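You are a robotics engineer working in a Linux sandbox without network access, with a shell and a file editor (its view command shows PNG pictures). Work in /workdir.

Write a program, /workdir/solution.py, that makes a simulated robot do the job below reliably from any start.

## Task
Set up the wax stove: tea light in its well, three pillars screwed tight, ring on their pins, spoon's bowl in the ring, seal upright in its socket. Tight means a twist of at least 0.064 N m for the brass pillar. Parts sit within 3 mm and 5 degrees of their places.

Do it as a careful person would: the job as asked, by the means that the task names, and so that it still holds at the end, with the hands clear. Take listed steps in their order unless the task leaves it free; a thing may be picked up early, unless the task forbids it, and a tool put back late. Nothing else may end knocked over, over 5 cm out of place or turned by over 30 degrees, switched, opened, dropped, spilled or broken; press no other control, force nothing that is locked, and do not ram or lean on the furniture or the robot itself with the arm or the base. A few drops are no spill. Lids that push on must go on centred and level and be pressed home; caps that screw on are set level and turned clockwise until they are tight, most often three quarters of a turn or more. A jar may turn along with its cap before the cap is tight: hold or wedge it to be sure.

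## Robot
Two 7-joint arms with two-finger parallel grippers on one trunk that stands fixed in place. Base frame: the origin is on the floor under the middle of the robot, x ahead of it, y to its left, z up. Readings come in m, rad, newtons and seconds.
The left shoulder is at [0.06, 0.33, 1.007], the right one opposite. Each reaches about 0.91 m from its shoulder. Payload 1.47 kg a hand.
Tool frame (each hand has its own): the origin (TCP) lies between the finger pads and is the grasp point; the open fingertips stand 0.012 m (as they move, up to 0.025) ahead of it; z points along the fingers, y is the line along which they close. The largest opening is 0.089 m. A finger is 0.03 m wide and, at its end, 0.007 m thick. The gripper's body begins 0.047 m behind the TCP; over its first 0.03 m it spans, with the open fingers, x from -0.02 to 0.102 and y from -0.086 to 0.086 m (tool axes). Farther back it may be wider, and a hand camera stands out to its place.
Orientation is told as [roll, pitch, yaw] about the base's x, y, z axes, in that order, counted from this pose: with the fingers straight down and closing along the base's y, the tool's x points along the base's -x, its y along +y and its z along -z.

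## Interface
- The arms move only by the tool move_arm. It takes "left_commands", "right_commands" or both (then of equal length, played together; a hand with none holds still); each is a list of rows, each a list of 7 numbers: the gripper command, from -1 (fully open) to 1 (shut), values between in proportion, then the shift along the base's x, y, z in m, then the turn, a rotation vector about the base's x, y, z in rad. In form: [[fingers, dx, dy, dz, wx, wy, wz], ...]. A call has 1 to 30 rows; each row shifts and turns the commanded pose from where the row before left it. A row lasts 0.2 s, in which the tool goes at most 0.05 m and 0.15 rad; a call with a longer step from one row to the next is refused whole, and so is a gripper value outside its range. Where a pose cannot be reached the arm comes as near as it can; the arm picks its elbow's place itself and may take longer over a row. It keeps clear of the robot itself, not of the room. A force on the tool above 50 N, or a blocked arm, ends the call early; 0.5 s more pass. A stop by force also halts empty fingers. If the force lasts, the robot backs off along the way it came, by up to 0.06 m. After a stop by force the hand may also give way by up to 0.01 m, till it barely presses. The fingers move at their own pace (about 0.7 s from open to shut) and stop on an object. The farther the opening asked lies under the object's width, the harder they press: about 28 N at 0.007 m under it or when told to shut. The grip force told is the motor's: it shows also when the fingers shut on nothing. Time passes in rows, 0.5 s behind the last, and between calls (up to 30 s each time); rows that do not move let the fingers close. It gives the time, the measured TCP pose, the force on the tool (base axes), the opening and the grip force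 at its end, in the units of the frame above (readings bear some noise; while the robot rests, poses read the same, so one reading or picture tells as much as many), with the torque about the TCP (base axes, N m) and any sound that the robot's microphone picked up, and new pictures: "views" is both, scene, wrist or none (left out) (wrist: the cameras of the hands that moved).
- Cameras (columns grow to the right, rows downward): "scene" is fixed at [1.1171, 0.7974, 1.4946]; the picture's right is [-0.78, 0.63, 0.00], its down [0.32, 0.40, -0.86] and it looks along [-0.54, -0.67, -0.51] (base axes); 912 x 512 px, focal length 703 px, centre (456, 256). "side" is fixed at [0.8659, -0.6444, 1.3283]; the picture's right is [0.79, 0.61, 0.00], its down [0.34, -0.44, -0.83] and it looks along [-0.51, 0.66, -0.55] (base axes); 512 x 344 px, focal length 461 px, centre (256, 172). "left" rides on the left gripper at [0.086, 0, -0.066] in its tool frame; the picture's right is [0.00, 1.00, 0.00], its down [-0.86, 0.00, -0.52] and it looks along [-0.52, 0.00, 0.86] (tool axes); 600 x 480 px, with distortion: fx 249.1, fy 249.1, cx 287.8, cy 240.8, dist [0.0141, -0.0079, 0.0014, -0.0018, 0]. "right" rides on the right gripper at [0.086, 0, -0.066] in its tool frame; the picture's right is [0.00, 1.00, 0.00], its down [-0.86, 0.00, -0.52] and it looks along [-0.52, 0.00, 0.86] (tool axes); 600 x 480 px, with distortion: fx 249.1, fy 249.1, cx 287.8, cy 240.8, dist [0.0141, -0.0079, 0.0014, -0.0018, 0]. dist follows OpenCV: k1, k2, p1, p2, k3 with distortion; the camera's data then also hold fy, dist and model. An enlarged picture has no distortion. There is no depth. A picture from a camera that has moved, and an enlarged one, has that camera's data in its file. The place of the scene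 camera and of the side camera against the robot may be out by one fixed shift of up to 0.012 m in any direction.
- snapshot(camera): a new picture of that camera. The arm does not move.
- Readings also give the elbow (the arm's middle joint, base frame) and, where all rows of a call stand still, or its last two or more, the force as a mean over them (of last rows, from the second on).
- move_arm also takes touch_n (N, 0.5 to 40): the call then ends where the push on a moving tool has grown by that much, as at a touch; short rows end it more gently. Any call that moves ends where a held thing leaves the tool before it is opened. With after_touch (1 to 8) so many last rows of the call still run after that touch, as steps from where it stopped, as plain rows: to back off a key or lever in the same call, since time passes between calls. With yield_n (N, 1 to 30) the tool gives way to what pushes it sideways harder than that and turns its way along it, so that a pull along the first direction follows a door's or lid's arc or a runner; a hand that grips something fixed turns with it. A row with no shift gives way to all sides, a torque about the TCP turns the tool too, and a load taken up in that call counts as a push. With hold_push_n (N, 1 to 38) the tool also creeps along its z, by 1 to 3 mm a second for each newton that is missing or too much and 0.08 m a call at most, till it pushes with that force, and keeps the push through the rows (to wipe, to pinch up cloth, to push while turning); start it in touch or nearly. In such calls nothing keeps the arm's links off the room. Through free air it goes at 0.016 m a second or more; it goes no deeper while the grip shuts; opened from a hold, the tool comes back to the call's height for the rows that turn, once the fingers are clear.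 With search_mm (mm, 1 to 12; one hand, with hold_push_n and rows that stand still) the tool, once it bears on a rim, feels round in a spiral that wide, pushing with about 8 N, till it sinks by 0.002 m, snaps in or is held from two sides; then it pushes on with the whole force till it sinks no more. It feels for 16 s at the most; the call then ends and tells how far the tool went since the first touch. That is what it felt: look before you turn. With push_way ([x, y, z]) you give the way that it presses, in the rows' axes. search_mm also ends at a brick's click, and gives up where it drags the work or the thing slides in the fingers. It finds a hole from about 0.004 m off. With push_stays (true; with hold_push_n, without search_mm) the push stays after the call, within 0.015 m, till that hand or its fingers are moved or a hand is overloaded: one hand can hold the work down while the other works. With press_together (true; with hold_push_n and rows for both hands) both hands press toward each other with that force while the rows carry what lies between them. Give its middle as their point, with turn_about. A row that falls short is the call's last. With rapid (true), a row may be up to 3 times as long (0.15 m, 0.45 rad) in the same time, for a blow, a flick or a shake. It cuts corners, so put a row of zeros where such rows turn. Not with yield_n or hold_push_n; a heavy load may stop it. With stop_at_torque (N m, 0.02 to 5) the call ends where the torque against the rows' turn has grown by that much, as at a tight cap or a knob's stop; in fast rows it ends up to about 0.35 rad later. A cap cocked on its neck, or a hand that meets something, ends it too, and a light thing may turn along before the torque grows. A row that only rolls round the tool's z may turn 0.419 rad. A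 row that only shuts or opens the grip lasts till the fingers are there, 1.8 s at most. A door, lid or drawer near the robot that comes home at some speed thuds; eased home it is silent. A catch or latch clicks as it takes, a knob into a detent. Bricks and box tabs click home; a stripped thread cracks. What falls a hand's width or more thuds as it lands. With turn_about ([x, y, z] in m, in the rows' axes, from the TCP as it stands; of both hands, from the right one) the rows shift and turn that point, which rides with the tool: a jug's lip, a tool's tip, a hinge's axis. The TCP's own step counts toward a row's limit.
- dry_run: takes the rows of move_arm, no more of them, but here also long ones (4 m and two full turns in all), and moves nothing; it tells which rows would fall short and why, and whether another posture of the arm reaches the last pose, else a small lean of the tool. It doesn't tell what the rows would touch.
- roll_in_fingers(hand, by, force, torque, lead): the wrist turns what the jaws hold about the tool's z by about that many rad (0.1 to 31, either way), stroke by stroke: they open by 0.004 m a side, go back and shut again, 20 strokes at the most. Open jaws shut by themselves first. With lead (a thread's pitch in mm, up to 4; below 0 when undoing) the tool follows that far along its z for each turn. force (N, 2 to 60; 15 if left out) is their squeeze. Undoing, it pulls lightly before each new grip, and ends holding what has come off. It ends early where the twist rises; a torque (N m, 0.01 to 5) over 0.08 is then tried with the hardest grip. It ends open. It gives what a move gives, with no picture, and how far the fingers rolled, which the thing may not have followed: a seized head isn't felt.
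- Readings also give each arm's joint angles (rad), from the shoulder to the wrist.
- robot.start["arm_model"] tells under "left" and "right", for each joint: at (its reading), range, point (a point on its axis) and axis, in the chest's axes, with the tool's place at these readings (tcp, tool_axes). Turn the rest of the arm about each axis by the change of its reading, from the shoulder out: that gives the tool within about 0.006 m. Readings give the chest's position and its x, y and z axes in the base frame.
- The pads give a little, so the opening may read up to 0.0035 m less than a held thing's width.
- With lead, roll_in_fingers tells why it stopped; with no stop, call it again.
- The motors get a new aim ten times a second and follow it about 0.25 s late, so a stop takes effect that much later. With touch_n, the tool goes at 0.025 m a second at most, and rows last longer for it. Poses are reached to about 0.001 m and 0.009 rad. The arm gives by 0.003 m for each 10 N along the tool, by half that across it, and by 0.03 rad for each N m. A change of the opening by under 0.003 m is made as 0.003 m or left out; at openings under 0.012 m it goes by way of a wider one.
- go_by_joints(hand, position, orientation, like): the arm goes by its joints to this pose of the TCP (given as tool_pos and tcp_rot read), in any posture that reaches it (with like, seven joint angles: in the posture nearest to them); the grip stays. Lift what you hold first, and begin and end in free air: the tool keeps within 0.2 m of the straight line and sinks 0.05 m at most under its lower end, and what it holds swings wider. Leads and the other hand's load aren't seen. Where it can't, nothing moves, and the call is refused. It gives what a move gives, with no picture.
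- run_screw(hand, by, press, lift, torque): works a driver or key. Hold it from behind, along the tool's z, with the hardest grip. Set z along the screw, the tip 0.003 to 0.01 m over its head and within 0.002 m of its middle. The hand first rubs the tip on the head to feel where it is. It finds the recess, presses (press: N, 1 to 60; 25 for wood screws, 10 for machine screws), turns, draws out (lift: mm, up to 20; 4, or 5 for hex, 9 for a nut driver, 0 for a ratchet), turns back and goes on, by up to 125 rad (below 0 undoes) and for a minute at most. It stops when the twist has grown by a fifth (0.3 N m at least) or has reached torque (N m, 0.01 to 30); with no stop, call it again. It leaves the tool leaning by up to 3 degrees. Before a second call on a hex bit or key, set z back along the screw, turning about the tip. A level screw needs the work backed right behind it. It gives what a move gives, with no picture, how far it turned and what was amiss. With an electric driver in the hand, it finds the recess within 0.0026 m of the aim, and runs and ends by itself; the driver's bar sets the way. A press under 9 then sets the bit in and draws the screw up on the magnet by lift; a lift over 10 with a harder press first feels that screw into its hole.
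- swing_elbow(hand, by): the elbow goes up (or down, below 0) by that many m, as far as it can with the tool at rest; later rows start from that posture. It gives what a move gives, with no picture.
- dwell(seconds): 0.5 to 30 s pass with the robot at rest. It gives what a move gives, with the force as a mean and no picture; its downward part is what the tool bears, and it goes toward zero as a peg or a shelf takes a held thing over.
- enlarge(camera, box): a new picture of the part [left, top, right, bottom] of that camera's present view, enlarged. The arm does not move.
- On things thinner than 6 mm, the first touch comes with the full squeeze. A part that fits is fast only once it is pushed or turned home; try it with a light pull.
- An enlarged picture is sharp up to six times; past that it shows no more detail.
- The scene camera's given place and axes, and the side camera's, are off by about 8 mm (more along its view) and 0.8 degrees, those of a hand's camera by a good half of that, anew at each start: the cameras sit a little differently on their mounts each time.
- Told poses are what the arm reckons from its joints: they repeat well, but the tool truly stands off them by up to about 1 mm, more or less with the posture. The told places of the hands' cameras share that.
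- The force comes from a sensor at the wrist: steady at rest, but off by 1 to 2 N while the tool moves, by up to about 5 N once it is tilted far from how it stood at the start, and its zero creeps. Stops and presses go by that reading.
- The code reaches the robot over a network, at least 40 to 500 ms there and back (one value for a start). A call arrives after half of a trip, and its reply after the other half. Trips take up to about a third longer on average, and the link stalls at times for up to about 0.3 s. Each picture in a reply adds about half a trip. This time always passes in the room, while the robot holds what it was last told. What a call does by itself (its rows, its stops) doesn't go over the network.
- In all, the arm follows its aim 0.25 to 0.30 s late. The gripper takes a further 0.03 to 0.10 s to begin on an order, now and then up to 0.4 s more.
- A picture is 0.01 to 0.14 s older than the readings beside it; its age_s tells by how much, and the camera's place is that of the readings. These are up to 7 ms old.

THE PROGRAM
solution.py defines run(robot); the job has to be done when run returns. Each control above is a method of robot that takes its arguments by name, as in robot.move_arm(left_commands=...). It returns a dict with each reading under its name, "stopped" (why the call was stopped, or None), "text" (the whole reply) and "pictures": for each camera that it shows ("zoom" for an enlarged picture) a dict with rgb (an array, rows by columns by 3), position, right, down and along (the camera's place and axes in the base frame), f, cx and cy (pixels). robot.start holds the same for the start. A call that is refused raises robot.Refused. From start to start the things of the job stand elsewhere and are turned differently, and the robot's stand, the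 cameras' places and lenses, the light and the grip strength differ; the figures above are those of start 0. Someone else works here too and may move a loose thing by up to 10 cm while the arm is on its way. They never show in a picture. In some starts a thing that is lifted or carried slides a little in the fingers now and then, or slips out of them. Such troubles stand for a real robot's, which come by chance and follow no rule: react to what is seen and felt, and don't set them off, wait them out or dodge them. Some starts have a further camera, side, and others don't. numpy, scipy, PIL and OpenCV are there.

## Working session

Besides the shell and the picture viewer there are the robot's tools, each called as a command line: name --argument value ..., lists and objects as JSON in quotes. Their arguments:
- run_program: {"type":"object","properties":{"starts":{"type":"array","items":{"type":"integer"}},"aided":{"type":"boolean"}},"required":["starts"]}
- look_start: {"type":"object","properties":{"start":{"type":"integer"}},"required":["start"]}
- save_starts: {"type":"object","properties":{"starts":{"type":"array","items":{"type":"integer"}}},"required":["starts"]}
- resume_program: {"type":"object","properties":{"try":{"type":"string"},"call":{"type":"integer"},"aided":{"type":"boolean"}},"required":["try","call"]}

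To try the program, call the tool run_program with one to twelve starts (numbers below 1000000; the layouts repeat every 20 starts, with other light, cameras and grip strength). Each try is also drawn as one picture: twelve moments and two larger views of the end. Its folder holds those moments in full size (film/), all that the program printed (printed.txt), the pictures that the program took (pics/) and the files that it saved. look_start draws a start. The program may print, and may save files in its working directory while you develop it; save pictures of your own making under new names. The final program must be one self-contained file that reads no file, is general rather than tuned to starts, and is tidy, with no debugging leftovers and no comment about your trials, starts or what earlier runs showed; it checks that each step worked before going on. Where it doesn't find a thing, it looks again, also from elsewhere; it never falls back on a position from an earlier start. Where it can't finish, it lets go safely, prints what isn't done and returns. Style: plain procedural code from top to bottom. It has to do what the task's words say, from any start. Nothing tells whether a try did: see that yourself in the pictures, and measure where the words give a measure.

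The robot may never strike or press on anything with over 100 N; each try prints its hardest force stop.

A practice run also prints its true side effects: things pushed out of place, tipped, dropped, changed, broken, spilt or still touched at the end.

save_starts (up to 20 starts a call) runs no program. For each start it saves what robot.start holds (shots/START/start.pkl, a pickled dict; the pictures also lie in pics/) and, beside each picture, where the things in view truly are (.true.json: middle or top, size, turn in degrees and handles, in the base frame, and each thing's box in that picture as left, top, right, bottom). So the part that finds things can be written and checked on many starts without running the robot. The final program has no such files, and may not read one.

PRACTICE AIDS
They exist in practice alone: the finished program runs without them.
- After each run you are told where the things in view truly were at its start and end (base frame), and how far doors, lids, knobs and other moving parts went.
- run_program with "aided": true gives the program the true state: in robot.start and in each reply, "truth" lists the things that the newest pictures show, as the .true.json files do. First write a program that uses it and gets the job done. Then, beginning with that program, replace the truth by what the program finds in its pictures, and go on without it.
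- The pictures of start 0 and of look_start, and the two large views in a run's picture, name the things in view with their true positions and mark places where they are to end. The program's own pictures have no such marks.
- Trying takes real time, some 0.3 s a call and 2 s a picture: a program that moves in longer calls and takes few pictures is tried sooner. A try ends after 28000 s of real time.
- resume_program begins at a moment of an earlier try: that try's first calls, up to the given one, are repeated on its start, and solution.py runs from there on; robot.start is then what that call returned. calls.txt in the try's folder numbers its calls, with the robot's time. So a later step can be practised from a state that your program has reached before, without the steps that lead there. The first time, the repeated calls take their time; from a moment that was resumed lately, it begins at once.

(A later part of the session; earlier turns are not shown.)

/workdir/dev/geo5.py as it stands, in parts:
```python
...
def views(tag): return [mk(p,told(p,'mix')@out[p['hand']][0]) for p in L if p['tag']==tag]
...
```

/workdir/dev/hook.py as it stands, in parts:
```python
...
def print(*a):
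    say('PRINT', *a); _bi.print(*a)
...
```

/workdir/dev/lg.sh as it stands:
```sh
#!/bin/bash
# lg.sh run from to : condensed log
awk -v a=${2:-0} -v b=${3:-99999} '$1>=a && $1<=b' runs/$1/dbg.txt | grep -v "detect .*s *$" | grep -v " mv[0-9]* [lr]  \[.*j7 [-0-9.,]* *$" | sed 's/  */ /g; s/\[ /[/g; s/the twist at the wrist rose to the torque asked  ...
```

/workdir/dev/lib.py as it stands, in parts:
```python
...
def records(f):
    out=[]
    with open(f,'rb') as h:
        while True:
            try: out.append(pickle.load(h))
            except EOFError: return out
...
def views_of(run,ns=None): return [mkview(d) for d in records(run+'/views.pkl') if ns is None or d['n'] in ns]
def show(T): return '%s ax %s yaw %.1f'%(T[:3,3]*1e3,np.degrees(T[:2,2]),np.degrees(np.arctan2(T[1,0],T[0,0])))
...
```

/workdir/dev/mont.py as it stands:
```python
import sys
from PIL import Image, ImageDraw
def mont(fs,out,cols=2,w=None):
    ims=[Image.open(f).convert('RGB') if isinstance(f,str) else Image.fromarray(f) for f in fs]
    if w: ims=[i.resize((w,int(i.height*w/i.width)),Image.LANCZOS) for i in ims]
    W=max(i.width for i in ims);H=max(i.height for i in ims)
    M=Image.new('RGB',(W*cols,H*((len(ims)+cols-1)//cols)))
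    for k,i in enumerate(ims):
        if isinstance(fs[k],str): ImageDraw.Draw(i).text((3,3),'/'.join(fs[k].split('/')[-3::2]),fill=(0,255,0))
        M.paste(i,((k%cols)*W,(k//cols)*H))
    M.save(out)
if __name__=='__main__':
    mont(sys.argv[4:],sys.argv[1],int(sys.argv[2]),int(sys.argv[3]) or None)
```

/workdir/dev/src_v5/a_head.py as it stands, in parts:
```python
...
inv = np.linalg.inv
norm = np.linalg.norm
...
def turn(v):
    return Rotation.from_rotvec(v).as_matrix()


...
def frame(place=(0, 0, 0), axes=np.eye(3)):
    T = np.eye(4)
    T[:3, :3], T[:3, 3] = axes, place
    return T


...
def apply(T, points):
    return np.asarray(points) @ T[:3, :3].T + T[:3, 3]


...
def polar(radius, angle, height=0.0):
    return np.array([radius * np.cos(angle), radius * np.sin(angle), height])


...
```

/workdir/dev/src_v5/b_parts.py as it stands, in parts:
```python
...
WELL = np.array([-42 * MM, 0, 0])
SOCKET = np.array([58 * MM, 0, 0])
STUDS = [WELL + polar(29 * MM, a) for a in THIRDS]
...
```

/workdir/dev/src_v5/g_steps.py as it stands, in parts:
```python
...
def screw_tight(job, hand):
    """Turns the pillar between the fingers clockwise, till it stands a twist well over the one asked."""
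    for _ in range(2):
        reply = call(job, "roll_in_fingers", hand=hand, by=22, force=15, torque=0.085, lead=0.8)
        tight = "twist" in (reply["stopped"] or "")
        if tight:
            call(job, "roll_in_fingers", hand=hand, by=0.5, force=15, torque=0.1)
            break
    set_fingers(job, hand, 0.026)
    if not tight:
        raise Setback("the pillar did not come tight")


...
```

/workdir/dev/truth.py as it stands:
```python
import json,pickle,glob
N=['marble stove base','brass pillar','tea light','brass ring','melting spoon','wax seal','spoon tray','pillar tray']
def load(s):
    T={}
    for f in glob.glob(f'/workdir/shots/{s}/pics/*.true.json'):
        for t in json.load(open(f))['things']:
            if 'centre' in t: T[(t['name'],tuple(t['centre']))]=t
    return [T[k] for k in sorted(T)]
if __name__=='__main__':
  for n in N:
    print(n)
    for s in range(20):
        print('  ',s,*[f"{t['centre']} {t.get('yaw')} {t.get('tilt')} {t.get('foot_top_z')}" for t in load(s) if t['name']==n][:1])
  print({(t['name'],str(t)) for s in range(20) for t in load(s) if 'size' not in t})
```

run_program --starts '[120,122,123,124,125,127,128,129,131,134,137,139]' --aided true

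```text
start 120: the program ran to its end; ended at 902 s after 379 calls; force stops 0; side effects: none; picture: runs/029_start120/film.png
truly, at the start (base frame, m): marble stove base middle [0.606, -0.042, 0.776], turned 142.0 degrees; tea light middle [0.587, 0.295, 0.767], turned -77.0 degrees; brass ring middle [0.537, -0.264, 0.783], turned -82.0 degrees; melting spoon middle [0.465, -0.301, 0.784], turned -82.0 degrees; wax seal middle [0.578, -0.333, 0.809], turned 131.0 degrees; brass pillar middle [0.564, 0.24, 0.796], turned -93.0 degrees; brass pillar middle [0.56, 0.185, 0.796], turned -93.0 degrees; brass pillar middle [0.557, 0.13, 0.796], turned -93.0 degrees; spoon tray middle [0.514, -0.307, 0.772], turned -82.0 degrees; brush cap middle [0.7, -0.357, 0.768], turned 10.0 degrees; pillar tray middle [0.525, 0.187, 0.767], turned -93.0 degrees; mixing saucer middle [0.725, -0.49, 0.768], turned -90.0 degrees
truly, at the end (base frame, m): marble stove base middle [0.606, -0.042, 0.776], turned 142.0 degrees; tea light middle [0.639, -0.068, 0.787], turned -55.0 degrees; brass ring middle [0.637, -0.069, 0.837], turned 143.0 degrees; melting spoon middle [0.66, -0.104, 0.839], turned -57.0 degrees; wax seal middle [0.559, -0.007, 0.815], turned 176.0 degrees; brass pillar middle [0.667, -0.072, 0.812], turned -146.0 degrees; brass pillar middle [0.627, -0.042, 0.812], turned -48.0 degrees; brass pillar middle [0.62, -0.091, 0.811], turned -92.0 degrees; spoon tray middle [0.514, -0.307, 0.772], turned -82.0 degrees; pillar tray middle [0.525, 0.187, 0.767], turned -93.0 degrees
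The wax stove is set up.

start 122: the program ran to its end; ended at 958 s after 380 calls; force stops 0; side effects: none; picture: runs/029_start122/film.png
truly, at the start (base frame, m): marble stove base middle [0.46, 0.138, 0.774], turned 12.0 degrees; tea light middle [0.447, 0.309, 0.775], turned 156.0 degrees; brass ring middle [0.533, -0.048, 0.783], turned -93.0 degrees; melting spoon middle [0.425, -0.079, 0.783], turned 85.0 degrees; wax seal middle [0.562, -0.229, 0.801], turned 176.0 degrees; brass pillar middle [0.533, 0.41, 0.796], turned -104.0 degrees; brass pillar middle [0.52, 0.357, 0.796], turned -104.0 degrees; brass pillar middle [0.506, 0.304, 0.796], turned -104.0 degrees; spoon tray middle [0.502, -0.087, 0.772], turned -93.0 degrees; pillar tray middle [0.486, 0.365, 0.767], turned -104.0 degrees; brush cap middle [0.65, -0.207, 0.768], turned 10.0 degrees
truly, at the end (base frame, m): marble stove base middle [0.459, 0.138, 0.774], turned 12.0 degrees; tea light middle [0.419, 0.129, 0.784], turned 131.0 degrees; brass ring middle [0.419, 0.129, 0.835], turned -108.0 degrees; melting spoon middle [0.379, 0.113, 0.837], turned -158.0 degrees; wax seal middle [0.516, 0.15, 0.813], turned -151.0 degrees; brass pillar middle [0.446, 0.12, 0.81], turned 161.0 degrees; brass pillar middle [0.412, 0.157, 0.81], turned 163.0 degrees; brass pillar middle [0.397, 0.109, 0.81], turned -123.0 degrees; pillar tray middle [0.486, 0.365, 0.767], turned -104.0 degrees
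truly, parts that move: heat tool switch slides from 0 (shut) to 12 (open) mm: 0 at the start, 0 to 0 on the way, 0 at the end
The wax stove is set up.

start 123: the program ran to its end; ended at 896 s after 390 calls; force stops 0; side effects: none; picture: runs/029_start123/film.png
truly, at the start (base frame, m): marble stove base middle [0.536, 0.13, 0.774], turned -161.0 degrees; tea light middle [0.526, 0.347, 0.775], turned 62.0 degrees; brass ring middle [0.551, -0.064, 0.783], turned -99.0 degrees; melting spoon middle [0.416, -0.151, 0.773], turned 175.0 degrees; wax seal middle [0.574, -0.239, 0.801], turned -153.0 degrees; brass pillar middle [0.555, 0.439, 0.796], turned -75.0 degrees; brass pillar middle [0.569, 0.386, 0.796], turned -75.0 degrees; brass pillar middle [0.584, 0.333, 0.796], turned -75.0 degrees; spoon tray middle [0.517, -0.099, 0.772], turned -99.0 degrees; pillar tray middle [0.536, 0.377, 0.767], turned -75.0 degrees
truly, at the end (base frame, m): marble stove base middle [0.535, 0.131, 0.774], turned -161.0 degrees; tea light middle [0.574, 0.144, 0.784], turned 63.0 degrees; brass ring middle [0.575, 0.145, 0.835], turned -161.0 degrees; melting spoon middle [0.589, 0.105, 0.837], turned -70.0 degrees; wax seal middle [0.48, 0.111, 0.813], turned -122.0 degrees; brass pillar middle [0.584, 0.117, 0.81], turned -94.0 degrees; brass pillar middle [0.593, 0.166, 0.81], turned -21.0 degrees; brass pillar middle [0.546, 0.15, 0.81], turned -31.0 degrees; pillar tray middle [0.535, 0.377, 0.767], turned -75.0 degrees
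Setback: the ring left the fingers
The wax stove is set up.

start 124: the program ran to its end; ended at 1008 s after 428 calls; force stops 0; side effects: none; picture: runs/029_start124/film.png
truly, at the start (base frame, m): marble stove base middle [0.609, 0.052, 0.774], turned -95.0 degrees; tea light middle [0.553, 0.387, 0.775], turned 42.0 degrees; brass ring middle [0.608, -0.144, 0.783], turned -92.0 degrees; melting spoon middle [0.494, -0.11, 0.767], turned -100.0 degrees; wax seal middle [0.558, -0.287, 0.801], turned 68.0 degrees; brass pillar middle [0.627, 0.369, 0.796], turned -108.0 degrees; brass pillar middle [0.61, 0.317, 0.796], turned -108.0 degrees; brass pillar middle [0.593, 0.265, 0.796], turned -108.0 degrees; spoon tray middle [0.578, -0.183, 0.772], turned -92.0 degrees; pillar tray middle [0.577, 0.328, 0.767], turned -108.0 degrees; brush cap middle [0.75, -0.257, 0.768], turned 10.0 degrees
truly, at the end (base frame, m): marble stove base middle [0.608, 0.052, 0.774], turned -94.0 degrees; tea light middle [0.611, 0.094, 0.784], turned -20.0 degrees; brass ring middle [0.611, 0.094, 0.835], turned -94.0 degrees; melting spoon middle [0.623, 0.135, 0.837], turned 73.0 degrees; wax seal middle [0.604, -0.006, 0.813], turned 107.0 degrees; brass pillar middle [0.594, 0.07, 0.81], turned 159.0 degrees; brass pillar middle [0.639, 0.092, 0.81], turned 173.0 degrees; brass pillar middle [0.598, 0.12, 0.81], turned -53.0 degrees; pillar tray middle [0.576, 0.328, 0.767], turned -108.0 degrees
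Setback: the pillar left the fingers
Setback: the ring left the fingers
The wax stove is set up.

start 125: the program ran to its end; ended at 836 s after 362 calls; force stops 0; side effects: none; picture: runs/029_start125/film.png
truly, at the start (base frame, m): marble stove base middle [0.576, 0.025, 0.774], turned -15.0 degrees; tea light middle [0.689, 0.284, 0.768], turned 172.0 degrees; brass ring middle [0.583, -0.155, 0.783], turned -80.0 degrees; melting spoon middle [0.529, -0.331, 0.776], turned -89.0 degrees; wax seal middle [0.6, -0.344, 0.801], turned -151.0 degrees; brass pillar middle [0.599, 0.289, 0.796], turned -82.0 degrees; brass pillar middle [0.607, 0.235, 0.796], turned -82.0 degrees; brass pillar middle [0.614, 0.18, 0.796], turned -82.0 degrees; spoon tray middle [0.563, -0.199, 0.772], turned -80.0 degrees; pillar tray middle [0.572, 0.23, 0.767], turned -82.0 degrees
truly, at the end (base frame, m): marble stove base middle [0.576, 0.026, 0.774], turned -15.0 degrees; tea light middle [0.536, 0.036, 0.784], turned -174.0 degrees; brass ring middle [0.535, 0.036, 0.835], turned -15.0 degrees; melting spoon middle [0.493, 0.04, 0.837], turned 176.0 degrees; wax seal middle [0.632, 0.011, 0.813], turned -127.0 degrees; brass pillar middle [0.543, 0.064, 0.81], turned -108.0 degrees; brass pillar middle [0.556, 0.016, 0.81], turned -37.0 degrees; brass pillar middle [0.507, 0.029, 0.81], turned -32.0 degrees; pillar tray middle [0.572, 0.23, 0.767], turned -82.0 degrees; spoon tray middle [0.563, -0.199, 0.772], turned -80.0 degrees
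truly, parts that move: heat tool switch slides from 0 (shut) to 12 (open) mm: 0 at the start, 0 to 0 on the way, 0 at the end
The wax stove is set up.

start 127: the program ran to its end; ended at 895 s after 374 calls; force stops 0; side effects: none; picture: runs/029_start127/film.png
truly, at the start (base frame, m): marble stove base middle [0.585, 0.052, 0.774], turned 129.0 degrees; tea light middle [0.558, 0.371, 0.775], turned 144.0 degrees; brass ring middle [0.618, -0.145, 0.783], turned -90.0 degrees; melting spoon middle [0.491, -0.21, 0.767], turned 94.0 degrees; wax seal middle [0.689, -0.193, 0.801], turned 57.0 degrees; brass pillar middle [0.612, 0.366, 0.796], turned -88.0 degrees; brass pillar middle [0.615, 0.311, 0.796], turned -88.0 degrees; brass pillar middle [0.617, 0.256, 0.796], turned -88.0 degrees; pillar tray middle [0.58, 0.31, 0.767], turned -88.0 degrees; spoon tray middle [0.59, -0.185, 0.772], turned -90.0 degrees
truly, at the end (base frame, m): marble stove base middle [0.585, 0.052, 0.774], turned 129.0 degrees; tea light middle [0.611, 0.019, 0.784], turned 22.0 degrees; brass ring middle [0.611, 0.019, 0.835], turned 129.0 degrees; melting spoon middle [0.624, -0.021, 0.837], turned -72.0 degrees; wax seal middle [0.548, 0.097, 0.813], turned 85.0 degrees; brass pillar middle [0.606, 0.048, 0.81], turned -119.0 degrees; brass pillar middle [0.638, 0.009, 0.81], turned -38.0 degrees; brass pillar middle [0.588, 0.001, 0.81], turned -37.0 degrees; pillar tray middle [0.58, 0.31, 0.767], turned -88.0 degrees
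The wax stove is set up.

start 128: the program ran to its end; ended at 924 s after 407 calls; force stops 0; side effects: none; picture: runs/029_start128/film.png
truly, at the start (base frame, m): marble stove base middle [0.633, 0.015, 0.776], turned 178.0 degrees; tea light middle [0.505, 0.237, 0.775], turned 157.0 degrees; brass ring middle [0.572, -0.162, 0.783], turned -91.0 degrees; melting spoon middle [0.57, -0.283, 0.779], turned -145.0 degrees; wax seal middle [0.419, -0.173, 0.801], turned 134.0 degrees; brass pillar middle [0.599, 0.319, 0.796], turned -91.0 degrees; brass pillar middle [0.598, 0.264, 0.796], turned -91.0 degrees; brass pillar middle [0.597, 0.209, 0.796], turned -91.0 degrees; spoon tray middle [0.543, -0.201, 0.772], turned -91.0 degrees; pillar tray middle [0.563, 0.265, 0.767], turned -91.0 degrees; brush cap middle [0.7, -0.257, 0.768], turned 10.0 degrees; water brush middle [0.762, -0.028, 0.769], turned -119.0 degrees; mixing saucer middle [0.725, -0.39, 0.768], turned -90.0 degrees; lemon pencil middle [0.788, 0.264, 0.769], turned -119.0 degrees
truly, at the end (base frame, m): marble stove base middle [0.627, 0.017, 0.776], turned 178.0 degrees; tea light middle [0.669, 0.015, 0.787], turned 97.0 degrees; brass ring middle [0.668, 0.015, 0.837], turned -62.0 degrees; melting spoon middle [0.707, -0.001, 0.84], turned -22.0 degrees; wax seal middle [0.568, 0.019, 0.814], turned 140.0 degrees; brass pillar middle [0.694, 0.029, 0.813], turned -109.0 degrees; brass pillar middle [0.667, -0.014, 0.812], turned -41.0 degrees; brass pillar middle [0.644, 0.031, 0.812], turned -34.0 degrees; pillar tray middle [0.562, 0.265, 0.767], turned -91.0 degrees; spoon tray middle [0.543, -0.201, 0.772], turned -91.0 degrees
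Setback: the tea light is not where it was seen
The wax stove is set up.

start 129: the program ran to its end; ended at 1074 s after 563 calls; force stops 0; side effects: none; picture: runs/029_start129/film.png
truly, at the start (base frame, m): marble stove base middle [0.613, -0.022, 0.776], turned -95.0 degrees; tea light middle [0.481, 0.248, 0.775], turned -55.0 degrees; brass ring middle [0.538, -0.198, 0.783], turned -86.0 degrees; melting spoon middle [0.464, -0.23, 0.784], turned -86.0 degrees; wax seal middle [0.634, -0.202, 0.801], turned -119.0 degrees; brass pillar middle [0.529, 0.315, 0.796], turned -64.0 degrees; brass pillar middle [0.553, 0.265, 0.796], turned -64.0 degrees; brass pillar middle [0.577, 0.216, 0.796], turned -64.0 degrees; spoon tray middle [0.513, -0.239, 0.772], turned -86.0 degrees; pillar tray middle [0.522, 0.25, 0.767], turned -64.0 degrees; brush cap middle [0.7, -0.307, 0.768], turned 10.0 degrees; water brush middle [0.762, -0.078, 0.769], turned -128.0 degrees
truly, at the end (base frame, m): marble stove base middle [0.611, -0.021, 0.776], turned -95.0 degrees; tea light middle [0.614, 0.021, 0.786], turned 21.0 degrees; brass ring middle [0.613, 0.021, 0.837], turned 145.0 degrees; melting spoon middle [0.602, 0.062, 0.838], turned 104.0 degrees; wax seal middle [0.603, -0.079, 0.815], turned -96.0 degrees; brass pillar middle [0.597, -0.003, 0.811], turned -68.0 degrees; brass pillar middle [0.642, 0.018, 0.812], turned -36.0 degrees; brass pillar middle [0.601, 0.047, 0.811], turned -39.0 degrees; spoon tray middle [0.513, -0.239, 0.772], turned -86.0 degrees; pillar tray middle [0.522, 0.25, 0.767], turned -64.0 degrees
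Setback: the ring left the fingers
Setback: the ring did not go down into its place
Setback: the ring left the fingers
The wax stove is set up.

start 131: the program ran to its end; ended at 804 s after 374 calls; force stops 0; side effects: none; picture: runs/029_start131/film.png
truly, at the start (base frame, m): marble stove base middle [0.622, -0.039, 0.774], turned -14.0 degrees; tea light middle [0.692, 0.125, 0.768], turned 39.0 degrees; brass ring middle [0.66, -0.192, 0.783], turned -89.0 degrees; melting spoon middle [0.608, -0.28, 0.78], turned 12.0 degrees; wax seal middle [0.637, -0.345, 0.801], turned -166.0 degrees; brass pillar middle [0.673, 0.331, 0.796], turned -88.0 degrees; brass pillar middle [0.675, 0.276, 0.796], turned -88.0 degrees; brass pillar middle [0.676, 0.221, 0.796], turned -88.0 degrees; spoon tray middle [0.633, -0.233, 0.772], turned -89.0 degrees
truly, at the end (base frame, m): marble stove base middle [0.618, -0.039, 0.774], turned -14.0 degrees; tea light middle [0.578, -0.028, 0.784], turned 102.0 degrees; brass ring middle [0.577, -0.029, 0.835], turned -14.0 degrees; melting spoon middle [0.542, -0.005, 0.837], turned 145.0 degrees; wax seal middle [0.674, -0.053, 0.813], turned -150.0 degrees; brass pillar middle [0.55, -0.036, 0.81], turned -142.0 degrees; brass pillar middle [0.585, 0.0, 0.81], turned -42.0 degrees; brass pillar middle [0.598, -0.049, 0.81], turned -43.0 degrees
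truly, parts that move: heat tool switch slides from 0 (shut) to 12 (open) mm: 0 at the start, 0 to 0 on the way, 0 at the end
The wax stove is set up.

start 134: the program ran to its end; ended at 753 s after 367 calls; force stops 0; side effects: none; picture: runs/029_start134/film.png
truly, at the start (base frame, m): marble stove base middle [0.565, 0.008, 0.774], turned -22.0 degrees; tea light middle [0.571, 0.166, 0.775], turned 84.0 degrees; brass ring middle [0.613, -0.179, 0.783], turned -102.0 degrees; melting spoon middle [0.503, -0.203, 0.775], turned -72.0 degrees; wax seal middle [0.578, -0.244, 0.809], turned 180.0 degrees; brass pillar middle [0.592, 0.28, 0.796], turned -74.0 degrees; brass pillar middle [0.607, 0.227, 0.796], turned -74.0 degrees; brass pillar middle [0.622, 0.174, 0.796], turned -74.0 degrees; pillar tray middle [0.574, 0.217, 0.767], turned -74.0 degrees; spoon tray middle [0.578, -0.212, 0.772], turned -102.0 degrees
truly, at the end (base frame, m): marble stove base middle [0.563, 0.008, 0.774], turned -22.0 degrees; tea light middle [0.525, 0.024, 0.784], turned 92.0 degrees; brass ring middle [0.524, 0.024, 0.835], turned -142.0 degrees; melting spoon middle [0.483, 0.034, 0.837], turned 167.0 degrees; wax seal middle [0.617, -0.014, 0.813], turned -173.0 degrees; brass pillar middle [0.496, 0.02, 0.81], turned -107.0 degrees; brass pillar middle [0.542, 0.001, 0.81], turned -37.0 degrees; brass pillar middle [0.535, 0.051, 0.81], turned -37.0 degrees; pillar tray middle [0.574, 0.217, 0.767], turned -74.0 degrees
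The wax stove is set up.

start 137: the program ran to its end; ended at 782 s after 382 calls; force stops 0; side effects: none; picture: runs/029_start137/film.png
truly, at the start (base frame, m): marble stove base middle [0.485, 0.017, 0.776], turned -49.0 degrees; tea light middle [0.426, 0.234, 0.775], turned 37.0 degrees; brass ring middle [0.482, -0.234, 0.783], turned -95.0 degrees; melting spoon middle [0.354, -0.187, 0.767], turned -137.0 degrees; wax seal middle [0.436, -0.323, 0.809], turned -137.0 degrees; brass pillar middle [0.471, 0.335, 0.796], turned -88.0 degrees; brass pillar middle [0.473, 0.281, 0.796], turned -88.0 degrees; brass pillar middle [0.475, 0.226, 0.796], turned -88.0 degrees; spoon tray middle [0.45, -0.271, 0.772], turned -95.0 degrees; brush cap middle [0.6, -0.307, 0.768], turned 10.0 degrees; mixing saucer middle [0.625, -0.44, 0.768], turned -90.0 degrees; pillar tray middle [0.438, 0.279, 0.767], turned -88.0 degrees; water brush middle [0.662, -0.078, 0.769], turned -125.0 degrees; scrap paper middle [0.741, -0.242, 0.763], its own corners [[0.64, -0.163, 0.763], [0.627, -0.302, 0.763], [0.842, -0.321, 0.763], [0.855, -0.182, 0.763]], 100% lying open; sponge middle [0.61, -0.57, 0.776]
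truly, at the end (base frame, m): marble stove base middle [0.48, 0.021, 0.776], turned -50.0 degrees; tea light middle [0.453, 0.053, 0.785], turned 27.0 degrees; brass ring middle [0.452, 0.054, 0.836], turned -171.0 degrees; melting spoon middle [0.415, 0.075, 0.838], turned 150.0 degrees; wax seal middle [0.517, -0.023, 0.816], turned -99.0 degrees; brass pillar middle [0.475, 0.072, 0.811], turned -129.0 degrees; brass pillar middle [0.426, 0.064, 0.81], turned -50.0 degrees; brass pillar middle [0.458, 0.025, 0.811], turned -50.0 degrees; pillar tray middle [0.438, 0.279, 0.767], turned -88.0 degrees; spoon tray middle [0.45, -0.271, 0.772], turned -95.0 degrees; brush cap middle [0.6, -0.307, 0.768], turned 10.0 degrees; mixing saucer middle [0.625, -0.44, 0.768], turned -90.0 degrees; sponge middle [0.61, -0.57, 0.776]
The wax stove is set up.

start 139: the program ran to its end; ended at 827 s after 388 calls; force stops 0; side effects: none; picture: runs/029_start139/film.png
truly, at the start (base frame, m): marble stove base middle [0.68, 0.043, 0.776], turned -7.0 degrees; tea light middle [0.603, 0.367, 0.775], turned 22.0 degrees; brass ring middle [0.651, -0.111, 0.783], turned -78.0 degrees; melting spoon middle [0.549, -0.247, 0.767], turned -84.0 degrees; wax seal middle [0.639, -0.184, 0.809], turned 162.0 degrees; brass pillar middle [0.678, 0.418, 0.796], turned -105.0 degrees; brass pillar middle [0.664, 0.365, 0.796], turned -105.0 degrees; brass pillar middle [0.649, 0.312, 0.796], turned -105.0 degrees; spoon tray middle [0.632, -0.156, 0.772], turned -78.0 degrees; pillar tray middle [0.63, 0.374, 0.767], turned -105.0 degrees; brush cap middle [0.8, -0.207, 0.768], turned 10.0 degrees
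truly, at the end (base frame, m): marble stove base middle [0.676, 0.044, 0.776], turned -8.0 degrees; tea light middle [0.634, 0.05, 0.785], turned -118.0 degrees; brass ring middle [0.633, 0.049, 0.836], turned -128.0 degrees; melting spoon middle [0.59, 0.048, 0.837], turned -178.0 degrees; wax seal middle [0.732, 0.036, 0.816], turned 179.0 degrees; brass pillar middle [0.656, 0.032, 0.811], turned 161.0 degrees; brass pillar middle [0.607, 0.039, 0.81], turned 161.0 degrees; brass pillar middle [0.637, 0.078, 0.811], turned -123.0 degrees; pillar tray middle [0.63, 0.374, 0.767], turned -105.0 degrees
Setback: the tea light left the fingers
The wax stove is set up.
```

```bash
cd /workdir; cat > dev/chk.py <<'E'
# chk.py runs... : offsets of the parts from their places, from the last truth in an aided run
exec(open('dev/lib.py').read())
for run in sys.argv[1:]:
    R=records(run+'/views.pkl'); tr={}
    for d in R[-2:]:
        L=[t for t in d['truth'] or [] if 'centre' in t]
        for n in {t['name'] for t in L}:
            new=[t for t in L if t['name']==n]
            if len(new)>=len(tr.get(n,[])): tr[n]=new
    b=tr['marble stove base'][0]; k=[x for x in b if 'turn' in x or 'yaw' in x][0]
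    B=frame(b['centre'],turn(np.radians(b[k])*Z)); o=[]
    for n,places in (('tea light',[WELL+.010*Z]),('brass pillar',[s+.036*Z for s in STUDS]),('brass ring',[WELL+.061*Z]),('melting spoon',[WELL+.063*Z]),('wax seal',[SOCKET+.039*Z])):
        for t in tr.get(n,[]):
            c=np.array(t['centre'])
            if n=='melting spoon': c=c-polar(.0425,np.radians(t[k]))
            e=min((apply(inv(B),c)-p for p in places),key=norm)*1e3
            o.append('%s %.1f/%.1f t%s'%(n.split()[-1][:4],norm(e[:2]),e[2],t.get('tilt')))
    print(run[5:],' | '.join(o))
E
python3 dev/chk.py runs/029*; for r in runs/029*; do echo "== $r"; grep "PRINT Set\|search_mm\|roll_in\|SLID" $r/dbg.txt | sed 's/F \[.*j7 [^ ]* //; s/the commanded pose.*//; s/force=15//; s/row 3 (.* hand)://' | cut -c1-150 | grep -v "by=0.5" | awk '/roll_in/{printf "%s ", "roll:" $(NF-1) $NF; next} {print}' ; echo; done | head -120
```

```text
029_start120 ligh 0.2/1.0 t1 | pill 0.8/0.0 t1 | pill 1.6/0.0 t1 | pill 1.3/-1.0 t1 | ring 2.4/-0.0 t1 | spoo 2.3/-0.0 t1 | seal 1.5/-0.0 t1
029_start122 ligh 1.1/0.0 t0 | pill 0.6/0.0 t0 | pill 0.6/0.0 t0 | pill 1.1/0.0 t0 | ring 1.1/-0.0 t0 | spoo 0.6/-0.0 t0 | seal 0.3/-0.0 t0
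029_start123 ligh 1.0/0.0 t0 | pill 0.3/0.0 t0 | pill 0.9/0.0 t0 | pill 0.3/0.0 t0 | ring 0.4/-0.0 t0 | spoo 0.4/-0.0 t0 | seal 1.1/-0.0 t0
029_start124 ligh 0.1/0.0 t0 | pill 0.7/0.0 t0 | pill 0.9/0.0 t0 | pill 0.2/0.0 t0 | ring 0.1/-0.0 t0 | spoo 0.6/-0.0 t0 | seal 0.1/-0.0 t0
029_start125 ligh 1.0/0.0 t0 | pill 0.9/0.0 t0 | pill 0.4/0.0 t0 | pill 0.6/0.0 t0 | ring 1.0/-0.0 t0 | spoo 0.2/-0.0 t0 | seal 0.0/-0.0 t0
029_start127 ligh 0.6/0.0 t0 | pill 0.9/0.0 t0 | pill 0.5/0.0 t0 | pill 0.9/0.0 t0 | ring 0.6/-0.0 t0 | spoo 0.6/-0.0 t0 | seal 0.5/-0.0 t0
029_start128 ligh 0.5/1.0 t1 | pill 0.6/1.0 t1 | pill 1.1/0.0 t1 | pill 0.4/0.0 t1 | ring 1.1/-0.0 t1 | spoo 1.5/1.0 t1 | seal 1.0/-1.0 t1
029_start129 ligh 0.7/0.0 t2 | pill 1.0/-1.0 t2 | pill 1.6/0.0 t2 | pill 1.4/-1.0 t2 | ring 1.7/-0.0 t2 | spoo 2.4/-1.0 t2 | seal 3.0/-0.0 t2
029_start131 ligh 1.1/0.0 t0 | pill 1.0/0.0 t0 | pill 1.0/0.0 t0 | pill 0.1/0.0 t0 | ring 0.3/-0.0 t0 | spoo 0.7/-0.0 t0 | seal 0.3/-0.0 t0
029_start134 ligh 1.0/0.0 t0 | pill 0.7/0.0 t0 | pill 0.1/0.0 t0 | pill 0.4/0.0 t0 | ring 0.3/-0.0 t0 | spoo 0.8/-0.0 t0 | seal 0.4/-0.0 t0
029_start137 ligh 0.2/-1.0 t1 | pill 0.3/-1.0 t1 | pill 0.9/-2.0 t1 | pill 0.4/-1.0 t1 | ring 1.3/-1.0 t1 | spoo 1.3/-1.0 t1 | seal 0.5/1.0 t1
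029_start139 ligh 0.4/-1.0 t1 | pill 1.3/-1.0 t1 | pill 0.5/-2.0 t1 | pill 1.6/-1.0 t1 | ring 1.6/-1.0 t1 | spoo 2.0/-2.0 t1 | seal 1.4/1.0 t1
== runs/029_start120
roll:strokes:7 roll:rolled:0.0 roll:rolled:18. roll:rolled:17.  741.1 #280 mv3 r hold_push_n=5 search_mm=3 [636.9 -68.7 846.8]  it sank and bears again, or is held from two sides; 

== runs/029_start122
roll:strokes:7 roll:rolled:0.3 roll:strokes:7 roll:rolled:0.3 roll:strokes:7 roll:rolled:0.0 
== runs/029_start123
roll:strokes:7 roll:rolled:0.1 roll:rolled:18.  527.0 #213 mv3 l hold_push_n=5 search_mm=3 [584.2 117.2 828.9]  it sank and bears again, or is held from two sides; 
roll:rolled:18.  669.4 PRINT Setback: the ring left the fingers

== runs/029_start124
roll:rolled:18. roll:rolled:18.  527.5 PRINT Setback: the pillar left the fingers
roll:rolled:18.  751.8 PRINT Setback: the ring left the fingers

== runs/029_start125
roll:rolled:18. roll:rolled:17. roll:rolled:17.  740.8    load [297] [61.8  0.1  3.4] ax [-13.8  18.5] yaw -178.1 moved [-0.2 -3.1 -0.9] q 0.73 max 0.73 n 27 SLID ERR [-0.1  0.9 -0.3] t1

== runs/029_start127
roll:rolled:17. roll:rolled:17. roll:rolled:18. 
== runs/029_start128
 124.3 PRINT Setback: the tea light is not where it was seen
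 205.8 #105 mv3 l hold_push_n=5 search_mm=3 [667.9  17.3 810.4]  the left tool went since the first touch: [-0.0014, -0.0003, 0.0001]
roll:rolled:17.  433.9 #193 mv3 l hold_push_n=5 search_mm=3 [668.3 -14.1 830.9]  the left tool went since the first touch: [-0.0037, 0.0007, -0.0001]
roll:rolled:17. roll:strokes:7 roll:rolled:0.1 
== runs/029_start129
roll:rolled:17. roll:rolled:17. roll:rolled:18.  605.2 PRINT Setback: the ring left the fingers
 681.7 #296 mv3 r hold_push_n=5 search_mm=3 [612.9  23.9 855. ]  the right tool went since the first touch: [0.0001, 0.004, -0.0004]
 707.5 #314 mv3 r hold_push_n=5 search_mm=4 [609.   27.5 855.2]  the right tool went since the first touch: [-0.0033, 0.0076, -0.0002]
 735.8 #330 mv3 r hold_push_n=5 search_mm=5 [603.7  30.2 854.5]  the right tool went since the first touch: [-0.0091, 0.01, -0.0006]
 768.3 #347 mv3 r hold_push_n=5 search_mm=3 [612.5  24.9 854.7]  the right tool went since the first touch: [-0.0003, 0.0043, -0.0005]
 798.0 #361 mv3 r hold_push_n=5 search_mm=4 [613.3  19.  854.7]  the right tool went since the first touch: [-0.0003, -0.0019, -0.0002]
 802.9    load [367] [ 0.   0.  16.1] ax [3.3 0.1] yaw 80.7 moved [ 0.3 -0.   0.9] q 0.68 max 0.71 n 27 SLID ERR [ 0.8 -0.5  0.7] t1
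 831.7 #379 mv3 r hold_push_n=5 search_mm=5 [610.   14.7 856.1]  the right tool went since the first touch: [-0.0016, -0.006, -0.0001]
 834.4 PRINT Setback: the ring did not go down into its place
 888.6 PRINT Setback: the ring left the fingers
 989.2    load [493] [63.5  0.1 25.2] ax [ 3.1 -0.2] yaw -179.9 moved [-0.4 -0.1  4.1] q 0.98 max 0.98 n 1 SLID ERR [-0.2 -0.9 -0.5] t4

== runs/029_start131
 160.7 #85 mv3 l hold_push_n=5 search_mm=3 [570.4 -30.  807.7]  the left tool went since the first touch: [-0.0037, 0.0007, -0.0002]
roll:rolled:18. roll:rolled:17. roll:rolled:17. 
== runs/029_start134
roll:rolled:18. roll:rolled:18. roll:rolled:17. 
== runs/029_start137
 210.2 #130 mv3 l hold_push_n=5 search_mm=3 [458.3  25.2 830.2]  the left tool went since the first touch: [-0.0034, 0.0051, -0.0001]
roll:rolled:18. roll:rolled:18. roll:rolled:18. 
== runs/029_start139
 114.1 PRINT Setback: the tea light left the fingers
 193.5 #107 mv3 l hold_push_n=5 search_mm=3 [627.2  45.7 808.7]  the left tool went since the first touch: [-0.0035, 0.0025, -0.0005]
roll:strokes:7 roll:rolled:0.0 roll:rolled:17. roll:rolled:17. 
```

```bash
cd /workdir; dev/lg.sh 029_start129 600 740 190 | grep -v "mv[0-9]* r \[" 
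```

```text
 601.6 TRUE in hand ring [-0.9 0.9 10.5] est [-0.5 -0. 10.5] tilt 0 z 0.798 call 248
 605.2 TRUE in hand ring [-18.2 -18.7 105.9] est [-0.5 -0. 10.5] tilt 7 z 0.784 call 250
 605.2 PRINT Setback: the ring left the fingers
 606.0 BRING ring after call 251
 614.2 detect ring [255, 258] 1.2s r0.93 [562.1 -127.2 780.4] [-3.3 -6.4] yaw -10.8 ERR [-0.1 -0.6 -0.1] t7
 614.2 detect spoon [255, 258] 3.5s r0.69 [461.5 -187.9 786.1] [0. -0.9] yaw -86.6 ERR [0. -0.3 -0.4] t0
 614.2 detect seal [255, 258] 1.6s r0.75 [634.1 -202.9 760.6] [0. 0.] yaw 4.0 ERR [0.1 -0.9 1.6] t0
 627.2 detect ring [261, 264] 0.9s r0.96 [561.8 -127.3 780. ] [-3.2 -6.3] yaw -10.8 ERR [-0.4 -0.7 -0.6] t7
 627.2 PLAN ring right 0.7s cost 2.0 open 89 held [0. 0. 13.7] [-0. -0.] yaw 80.7 seat [-42. 0. 50.5] ax [0. 0.] yaw 0.0 lean 0.12 tw 2.30 st 0.442 lean 0.03 tw 3.96 st 0.579
 632.5 fit ring [269] [562. -127.1 780.6] [-3.3 -6.3] yaw -10.8 q 0.96 moved [0.2 0.2 0.6] ERR [-0.2 -0.5 0. ] t7
 632.5 fit ring [261, 264, 269] [561.9 -127.3 780. ] [-3.3 -6.2] yaw -10.8 q 0.97 moved [0.1 0. 0.1] ERR [-0.3 -0.7 -0.5] t7
 636.5 #270 mv8 r touch_n=3 [560.1 -128.9 813.4] F [0.0, -1.0, 0.2] gap 88.7 
 638.0 #271 mv2 r touch_n=3 [560.9 -128.3 793.8] F [-0.1, -0.7, 0.0] gap 88.7 
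 639.1 fit ring [273] [562. -127.3 780.4] [-3.4 -6.4] yaw -10.8 q 0.98 moved [0.2 0. 0.3] ERR [-0.2 -0.7 -0.2] t7
 639.1 fit ring [261, 264, 269, 273] [561.9 -127.3 780.2] [-3.3 -6.2] yaw -10.8 q 0.98 moved [0.1 0. 0.2] ERR [-0.3 -0.6 -0.3] t7
 643.5 TRUE in hand ring [0. -0. 10.3] est [-0.3 0. 10.6] tilt 8 z 0.799 call 276
 649.0 TRUE in hand ring [-0.5 -0.8 12.3] est [-0.3 0. 10.6] tilt 3 z 0.878 call 279
 649.0 load [280] [0. -0. 15.3] [-0.1 0.1] yaw 80.7 moved [0.4 -0. 1.3] q 0.74 max 0.74 n 27 ERR [0.2 -0.9 0.5] t3
 649.0 fit base [281] [610.5 -21.9 783.1] [-1.7 -0. ] yaw -95.4 q 0.99 moved [-0.3 -1.7 0.1] ERR [-0.3 -0.9 0.1] t2
 651.9 #282 mv3 r touch_n=3 [612.6 19.7 863.3] F [0.0, -1.0, -2.1] gap 78.0 
 653.0 load [284] [0. -0. 15.4] [-0.1 0.1] yaw 80.7 moved [0. 0. 0.] q 0.72 max 0.73 n 27 ERR [-0.2 -0.2 0.4] t2
 653.0 fit base [285] [610.2 -21.9 783.3] [-1.7 -0. ] yaw -95.4 q 1.00 moved [-0.3 -0. 0.2] ERR [-0.6 -0.9 0.3] t2
 655.0 #286 mv1 r touch_n=3 [611.4 19.9 859. ] F [0.0, -0.6, -2.1] gap 78.0 
 663.4 #294 mv8 r touch_n=3 [612.3 19.6 855.5] F [0.2, -0.5, -1.8] gap 78.0 row 5: TOUCH
 681.7 #296 mv3 r hold_push_n=5 search_mm=3 [612.9 23.9 855. ] F [-2.2, -1.4, 3.9] gap 78.0 the right tool went since the first touch: [0.0001, 0.004, -0.0004]
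 682.8 load [298] [-0.3 0. 15.7] [0.2 0.1] yaw 80.7 moved [-0.3 0. 0.3] q 0.72 max 0.72 n 27 ERR [-0.1 -0.1 -0.2] t1
 685.6 #300 mv1 r touch_n=3 [611.8 20.7 864.4] F [-0.2, -0.5, -2.4] gap 78.0 
 686.7 load [302] [0.3 -0. 15. ] [0.1 0.1] yaw 80.7 moved [0.6 -0.1 -0.7] q 0.71 max 0.72 n 27 ERR [0.5 -0.6 0.6] t2
 686.7 fit base [303] [610.5 -21.8 783.2] [-1.7 -0. ] yaw -95.5 q 1.00 moved [0.3 0.1 -0. ] ERR [-0.3 -0.8 0.2] t2
 688.9 #304 mv1 r touch_n=3 [612. 19.9 858.7] F [0.0, -0.6, -2.4] gap 78.0 
 697.2 #312 mv8 r touch_n=3 [611.9 19.7 855.2] F [-0.1, -0.9, -2.3] gap 78.0 row 4: TOUCH
 707.5 #314 mv3 r hold_push_n=5 search_mm=4 [609. 27.5 855.2] F [-2.1, 0.3, 2.9] gap 77.5 the right tool went since the first touch: [-0.0033, 0.0076, -0.0002]
 708.6 load [316] [-0. 0. 15.3] [0.3 0.1] yaw 80.7 moved [-0.3 0. 0.2] q 0.66 max 0.67 n 27 ERR [0.4 -0.6 0.3] t2
 711.0 #318 mv1 r touch_n=3 [612.1 20.5 863. ] F [-0.2, -0.8, -2.3] gap 77.5 
 712.1 load [320] [-0.3 0. 15.6] [0.2 0.1] yaw 80.7 moved [-0.3 0. 0.3] q 0.70 max 0.70 n 27 ERR [0.2 -0.5 0.3] t2
 712.1 fit base [321] [610.6 -21.7 783.3] [-1.7 0. ] yaw -95.5 q 1.00 moved [0.2 0.1 0.1] ERR [-0.1 -0.7 0.4] t2
 713.9 #322 mv1 r touch_n=3 [612.8 19.3 859.3] F [-0.1, -0.6, -2.4] gap 77.5 
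 720.5 #328 mv8 r touch_n=3 [612.6 19.6 855.4] F [-0.4, -1.0, -2.1] gap 77.5 row 5: TOUCH
 735.8 #330 mv3 r hold_push_n=5 search_mm=5 [603.7 30.2 854.5] F [-2.4, -1.7, 3.1] gap 77.5 the right tool went since the first touch: [-0.0091, 0.01, -0.0006]
 736.8 load [332] [-0.3 0. 15.5] [0.4 0.1] yaw 80.7 moved [0. -0. -0.] q 0.66 max 0.67 n 27 ERR [0.2 -0.7 -0.5] t2
```

```bash
cd /workdir; dev/lg.sh 029_start131 128 166 170 | tail -16; echo; dev/lg.sh 029_start137 180 216 170| tail -16; echo; dev/lg.sh 029_start128 405 440 170 | tail -16
```

```text
 129.8 load [73] [8.3 -0.8 28.3] [-0.4 4.9] yaw -34.9 moved [-0.1 0.2 -0.1] q 0.78 max 0.78 n 9 ERR [0. 0.3 0.7] t0
 129.8 fit base [74] [622.4 -38.9 782.2] [-0. 0.1] yaw -14.5 q 0.95 moved [-0.1 0.4 0.3] ERR [0.4 0.1 1.2] t0
 134.4 #75 mv9 l touch_n=3 [573.8 -30.4 818.1] F [-0.3, 0.1, -0.4] gap 38.2 
 135.5 load [77] [8.4 -0.9 28.4] [-0.6 4.9] yaw -34.9 moved [0. -0. 0.1] q 0.59 max 0.60 n 45 ERR [0.1 -0.2 1. ] t0
 135.5 fit base [78] [622.4 -39.5 782.1] [-0. 0.1] yaw -14.5 q 0.94 moved [-0. -0.6 -0.1] ERR [0.4 -0.5 1.1] t0
 137.6 #79 mv1 l touch_n=3 [573.1 -30. 814.2] F [-0.3, -0.2, -0.3] gap 38.2 
 142.3 #83 mv8 l touch_n=3 [574.1 -30.4 809.5] F [-0.1, -0.2, -0.5] gap 38.2 row 5: TOUCH
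 160.7 #85 mv3 l hold_push_n=5 search_mm=3 [570.4 -30. 807.7] F [-1.3, 2.7, 4.9] gap 37.8 the left tool went since the first touch: [-0.0037, 0.0007, -0.0002]
 161.8 load [87] [8.5 -1. 28.5] [-0.8 4.9] yaw -34.9 moved [0.1 -0.1 0.1] q 0.81 max 0.81 n 9 ERR [0.6 -0.2 0.2] t1

 184.1 #120 mv8 l touch_n=3 [462.7 19.9 844.3] F [0.0, 0.4, -0.4] gap 12.0 
 185.2 load [122] [0.9 -0.1 45.1] [-0.6 -0.1] yaw -80.6 moved [0. -0.1 0. ] q 0.91 max 0.91 n 1 ERR [0.4 -0.2 -0.2] t0
 185.2 fit base [123] [485.5 16.8 783.7] [-1. 0.3] yaw -48.8 q 0.98 moved [-0.3 -0.6 0.1] ERR [0.7 -0.3 0.7] t1
 186.4 #124 mv1 l touch_n=3 [461.5 20.6 841.2] F [0.0, 0.2, 0.0] gap 12.0 
 191.1 #128 mv8 l touch_n=3 [461.9 20. 834.8] F [0.1, 0.8, 0.1] gap 12.0 row 6: TOUCH
 210.2 #130 mv3 l hold_push_n=5 search_mm=3 [458.3 25.2 830.2] F [-0.8, 0.0, 5.4] gap 11.5 the left tool went since the first touch: [-0.0034, 0.0051, -0.0001]
 211.3 load [132] [0.9 -0.2 44.9] [-0.6 0.1] yaw -80.6 moved [0. -0.1 -0.2] q 0.97 max 0.97 n 1 ERR [0.1 -0.2 -0.2] t1

 408.3 #185 mv8 l touch_n=3 [670.9 -14.7 844.9] F [-0.1, -0.3, 0.2] gap 11.6 
 409.6 load [187] [-0.5 0.2 44.1] [0.4 -0.3] yaw -80.0 moved [0. -0. -0.] q 0.83 max 0.86 n 9 ERR [-0. 0.4 1.1] t1
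 409.6 fit base [188] [631.3 15.4 784.1] [-1.1 0.1] yaw 178.1 q 0.94 moved [-0.1 -0.4 -0.1] ERR [0.5 0.4 1.1] t1
 411.5 #189 mv1 l touch_n=3 [672. -15.1 841.8] F [-0.5, -0.8, 0.4] gap 11.6 
 414.6 #191 mv8 l touch_n=3 [671.9 -15.2 835.7] F [-0.6, -0.5, 0.0] gap 11.6 row 5: TOUCH
 433.9 #193 mv3 l hold_push_n=5 search_mm=3 [668.3 -14.1 830.9] F [5.8, -5.4, -1.1] gap 11.6 the left tool went since the first touch: [-0.0037, 0.0007, -0.0001]
 435.1 load [195] [-0.8 0.2 44.2] [0.7 -0.2] yaw -80.0 moved [-0.3 -0. 0.1] q 0.93 max 0.93 n 1 ERR [0.5 -0.1 0.4] t1
```

```bash
cd /workdir; cat > /tmp/t.py <<'E'
exec(open('dev/lib.py').read())
R=records('runs/029_start129/views.pkl')
for d in R:
    if 255<=d['n']<=470:
        t=[t for t in d['truth'] or [] if t['name']=='brass ring']
        b=[t for t in d['truth'] or [] if t['name']=='marble stove base']
        if t: print(d['n'],t[0]['centre'],t[0].get('turn'),t[0].get('tilt'),'wrist',show(d['wrist']),b and b[0].get('turn'))
print(t)
V=views_of('runs/029_start129',[273,280,284,298])
cv2.imwrite('/tmp/o.png',np.vstack([np.hstack([cv2.cvtColor(v.rgb,cv2.COLOR_BGR2RGB) for v in V[i:i+2]]) for i in (0,2)]))
E
python3 /tmp/t.py | cut -c1-150 | awk 'NR<14 || NR>30'; dev/lg.sh 029_start129 830 960 190 | grep "PRINT\|PLAN\|load\|TOUCH\|TRUE\|detect ring"
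```

```text
255 [0.562, -0.127, 0.784] None 7 wrist [564.1 -33.3 969.3] ax [ 0.13 -0.15] yaw 95.3 None
258 [0.562, -0.127, 0.784] None 7 wrist [ 639.6 -104.5  970.4] ax [ 0.02 -0.1 ] yaw -2.4 None
261 [0.562, -0.127, 0.784] None 7 wrist [ 586.8 -129.9  902.4] ax [ 0.08 -0.06] yaw -4.2 None
264 [0.562, -0.127, 0.784] None 7 wrist [ 560.5 -101.8  902. ] ax [-0.12 -0.05] yaw 92.7 None
269 [0.562, -0.127, 0.784] None 7 wrist [ 561.2 -129.4  889.8] ax [3.38 6.39] yaw 70.0 None
273 [0.562, -0.127, 0.784] None 7 wrist [ 560.9 -128.3  794.1] ax [3.34 6.38] yaw 70.0 None
280 [0.613, 0.023, 0.878] None 3 wrist [612.8  22.  890.3] ax [2.09 0.19] yaw -14.5 None
281 [0.613, 0.023, 0.878] None 3 wrist [612.8  22.  890.3] ax [2.09 0.18] yaw -14.5 None
284 [0.613, 0.02, 0.851] None 2 wrist [612.4  19.8 863.3] ax [ 1.7  -0.25] yaw -15.0 None
285 [0.613, 0.02, 0.851] None 2 wrist [612.4  19.8 863.3] ax [ 1.7  -0.25] yaw -15.0 None
298 [0.613, 0.024, 0.843] None 1 wrist [613.   23.9 855. ] ax [ 0.87 -0.33] yaw -12.5 None
302 [0.612, 0.021, 0.852] None 2 wrist [611.9  20.4 864.1] ax [1.65 0.1 ] yaw -14.8 None
303 [0.612, 0.021, 0.852] None 2 wrist [611.9  20.4 864.1] ax [1.65 0.11] yaw -14.8 None
396 [0.562, -0.127, 0.784] None 8 wrist [ 576.5 -148.5  901.7] ax [ 0.   -0.04] yaw -56.2 None
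399 [0.562, -0.127, 0.784] None 8 wrist [ 581.5 -110.5  901.6] ax [ 0.12 -0.32] yaw 41.6 None
404 [0.562, -0.127, 0.784] None 8 wrist [ 561.3 -129.4  888.9] ax [2.51 7.3 ] yaw 69.7 None
414 [0.562, -0.127, 0.784] None 8 wrist [ 561.4 -129.6  793. ] ax [2.72 6.98] yaw 70.4 None
423 [0.563, -0.128, 0.784] None 8 wrist [609.5 -78.9 970.3] ax [-0.06 -0.33] yaw 46.9 None
426 [0.563, -0.128, 0.784] None 8 wrist [505.6 -89.1 970.5] ax [-0.44  0.01] yaw 144.6 None
429 [0.563, -0.128, 0.784] None 8 wrist [ 541.9 -113.7  901.3] ax [-0.05 -0.29] yaw 144.6 None
432 [0.563, -0.128, 0.784] None 8 wrist [ 579.5 -110.1  901.5] ax [-0.01 -0.28] yaw 46.8 None
437 [0.563, -0.128, 0.784] None 8 wrist [ 561.7 -129.5  888.3] ax [2.86 7.13] yaw 69.9 None
441 [0.563, -0.128, 0.784] None 8 wrist [ 562.  -129.2  793.9] ax [2.52 6.74] yaw 69.8 None
448 [0.614, 0.021, 0.88] None 2 wrist [613.3  20.5 890.6] ax [1.48 0.06] yaw -4.2 None
449 [0.614, 0.021, 0.88] None 2 wrist [613.3  20.5 890.6] ax [1.49 0.05] yaw -4.2 None
452 [0.612, 0.02, 0.852] None 2 wrist [612.3  19.6 861.8] ax [ 1.14 -0.32] yaw -4.2 None
453 [0.612, 0.02, 0.852] None 2 wrist [612.3  19.6 861.8] ax [ 1.15 -0.32] yaw -4.2 None
462 [0.613, 0.021, 0.837] None 2 wrist [637.6   4.3 943.1] ax [ 0.05 -0.02] yaw 43.3 None
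465 [0.613, 0.021, 0.837] None 2 wrist [580.6   3.6 943.4] ax [-0.03  0.12] yaw 140.1 None
468 [0.613, 0.021, 0.837] None 2 wrist [ 413.3 -183.2  970.2] ax [ 0.09 -0.32] yaw 136.7 None
[{'name': 'brass ring', 'centre': [0.613, 0.021, 0.837], 'size': [0.077, 0.077, 0.007], 'yaw': 145.0, 'tilt': 2, 'foot_top_z': [0.831, 0.842]}]
 832.8 load [381] [-0.1 -0. 16.1] [3.1 0.1] yaw 80.8 moved [-0.1 -0. 0. ] q 0.68 max 0.69 n 27 ERR [0.2 -0.6 0.5] t2
 834.4 PRINT Setback: the ring did not go down into its place
 843.4 #385 mv21 r touch_n=3 [561.6 -129.7 796.5] F [0.1, -0.5, -2.2] gap 76.7 row 21: TOUCH
 853.2 detect ring [390, 393] 1.1s r0.89 [562.5 -127.4 780. ] [-2.7 -6.9] yaw 100.1 ERR [0.3 -0.8 -0.6] t8
 864.8 detect ring [396, 399] 1.1s r0.95 [562.6 -127.3 779.8] [-2.6 -7.1] yaw 100.0 ERR [0.4 -0.8 -0.7] t8
 864.8 PLAN ring right 0.5s cost 2.5 open 89 held [0. 0. 13.7] [-0. -0.] yaw -29.8 seat [-42. 0. 50.5] ax [0. 0.] yaw 120.0 lean 0.13 tw 2.30 st 0.444 lean 0.03 tw 3.80 st 0.578
 886.8 TRUE in hand ring [1.1 0.3 10.9] est [0.5 -0. 10.7] tilt 8 z 0.798 call 417
 888.6 TRUE in hand ring [-12.3 0.7 108.2] est [0.5 -0. 10.7] tilt 8 z 0.784 call 418
 888.6 PRINT Setback: the ring left the fingers
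 897.7 detect ring [423, 426] 1.3s r0.94 [562.7 -128.1 779.8] [-2.6 -7. ] yaw 98.9 ERR [-0.4 -0.5 -0.8] t8
 908.5 detect ring [429, 432] 0.8s r0.96 [562.6 -127.8 780.1] [-2.8 -7.1] yaw -141.4 ERR [-0.6 -0.3 -0.4] t8
 908.5 PLAN ring right 0.5s cost 2.3 open 89 held [0. -0. 13.7] [-0. -0.] yaw -148.8 seat [-42. 0. 50.5] ax [0. 0.] yaw -120.0 lean 0.13 tw 2.30 st 0.444 lean 0.03 tw 3.78 st 0.578
 924.1 TRUE in hand ring [0.6 0.1 10.5] est [-0.1 -0. 10.4] tilt 8 z 0.798 call 444
 929.3 load [448] [-0. 0.1 13.9] [-0.5 0.2] yaw -148.5 moved [0.1 0.1 0. ] q 0.92 max 0.92 n 1 ERR [-0.5 -0.6 0.2] t2
 932.8 load [452] [-0. 0.1 13.9] [-0.5 0.2] yaw -148.5 moved [-0. -0. 0.] q 0.89 max 0.89 n 9 ERR [0.4 -0.5 -0.6] t2
 937.5 #456 mv8 r touch_n=3 [612.7 20.8 847. ] F [0.3, -0.9, -1.9] gap 77.2 row 8: TOUCH
```

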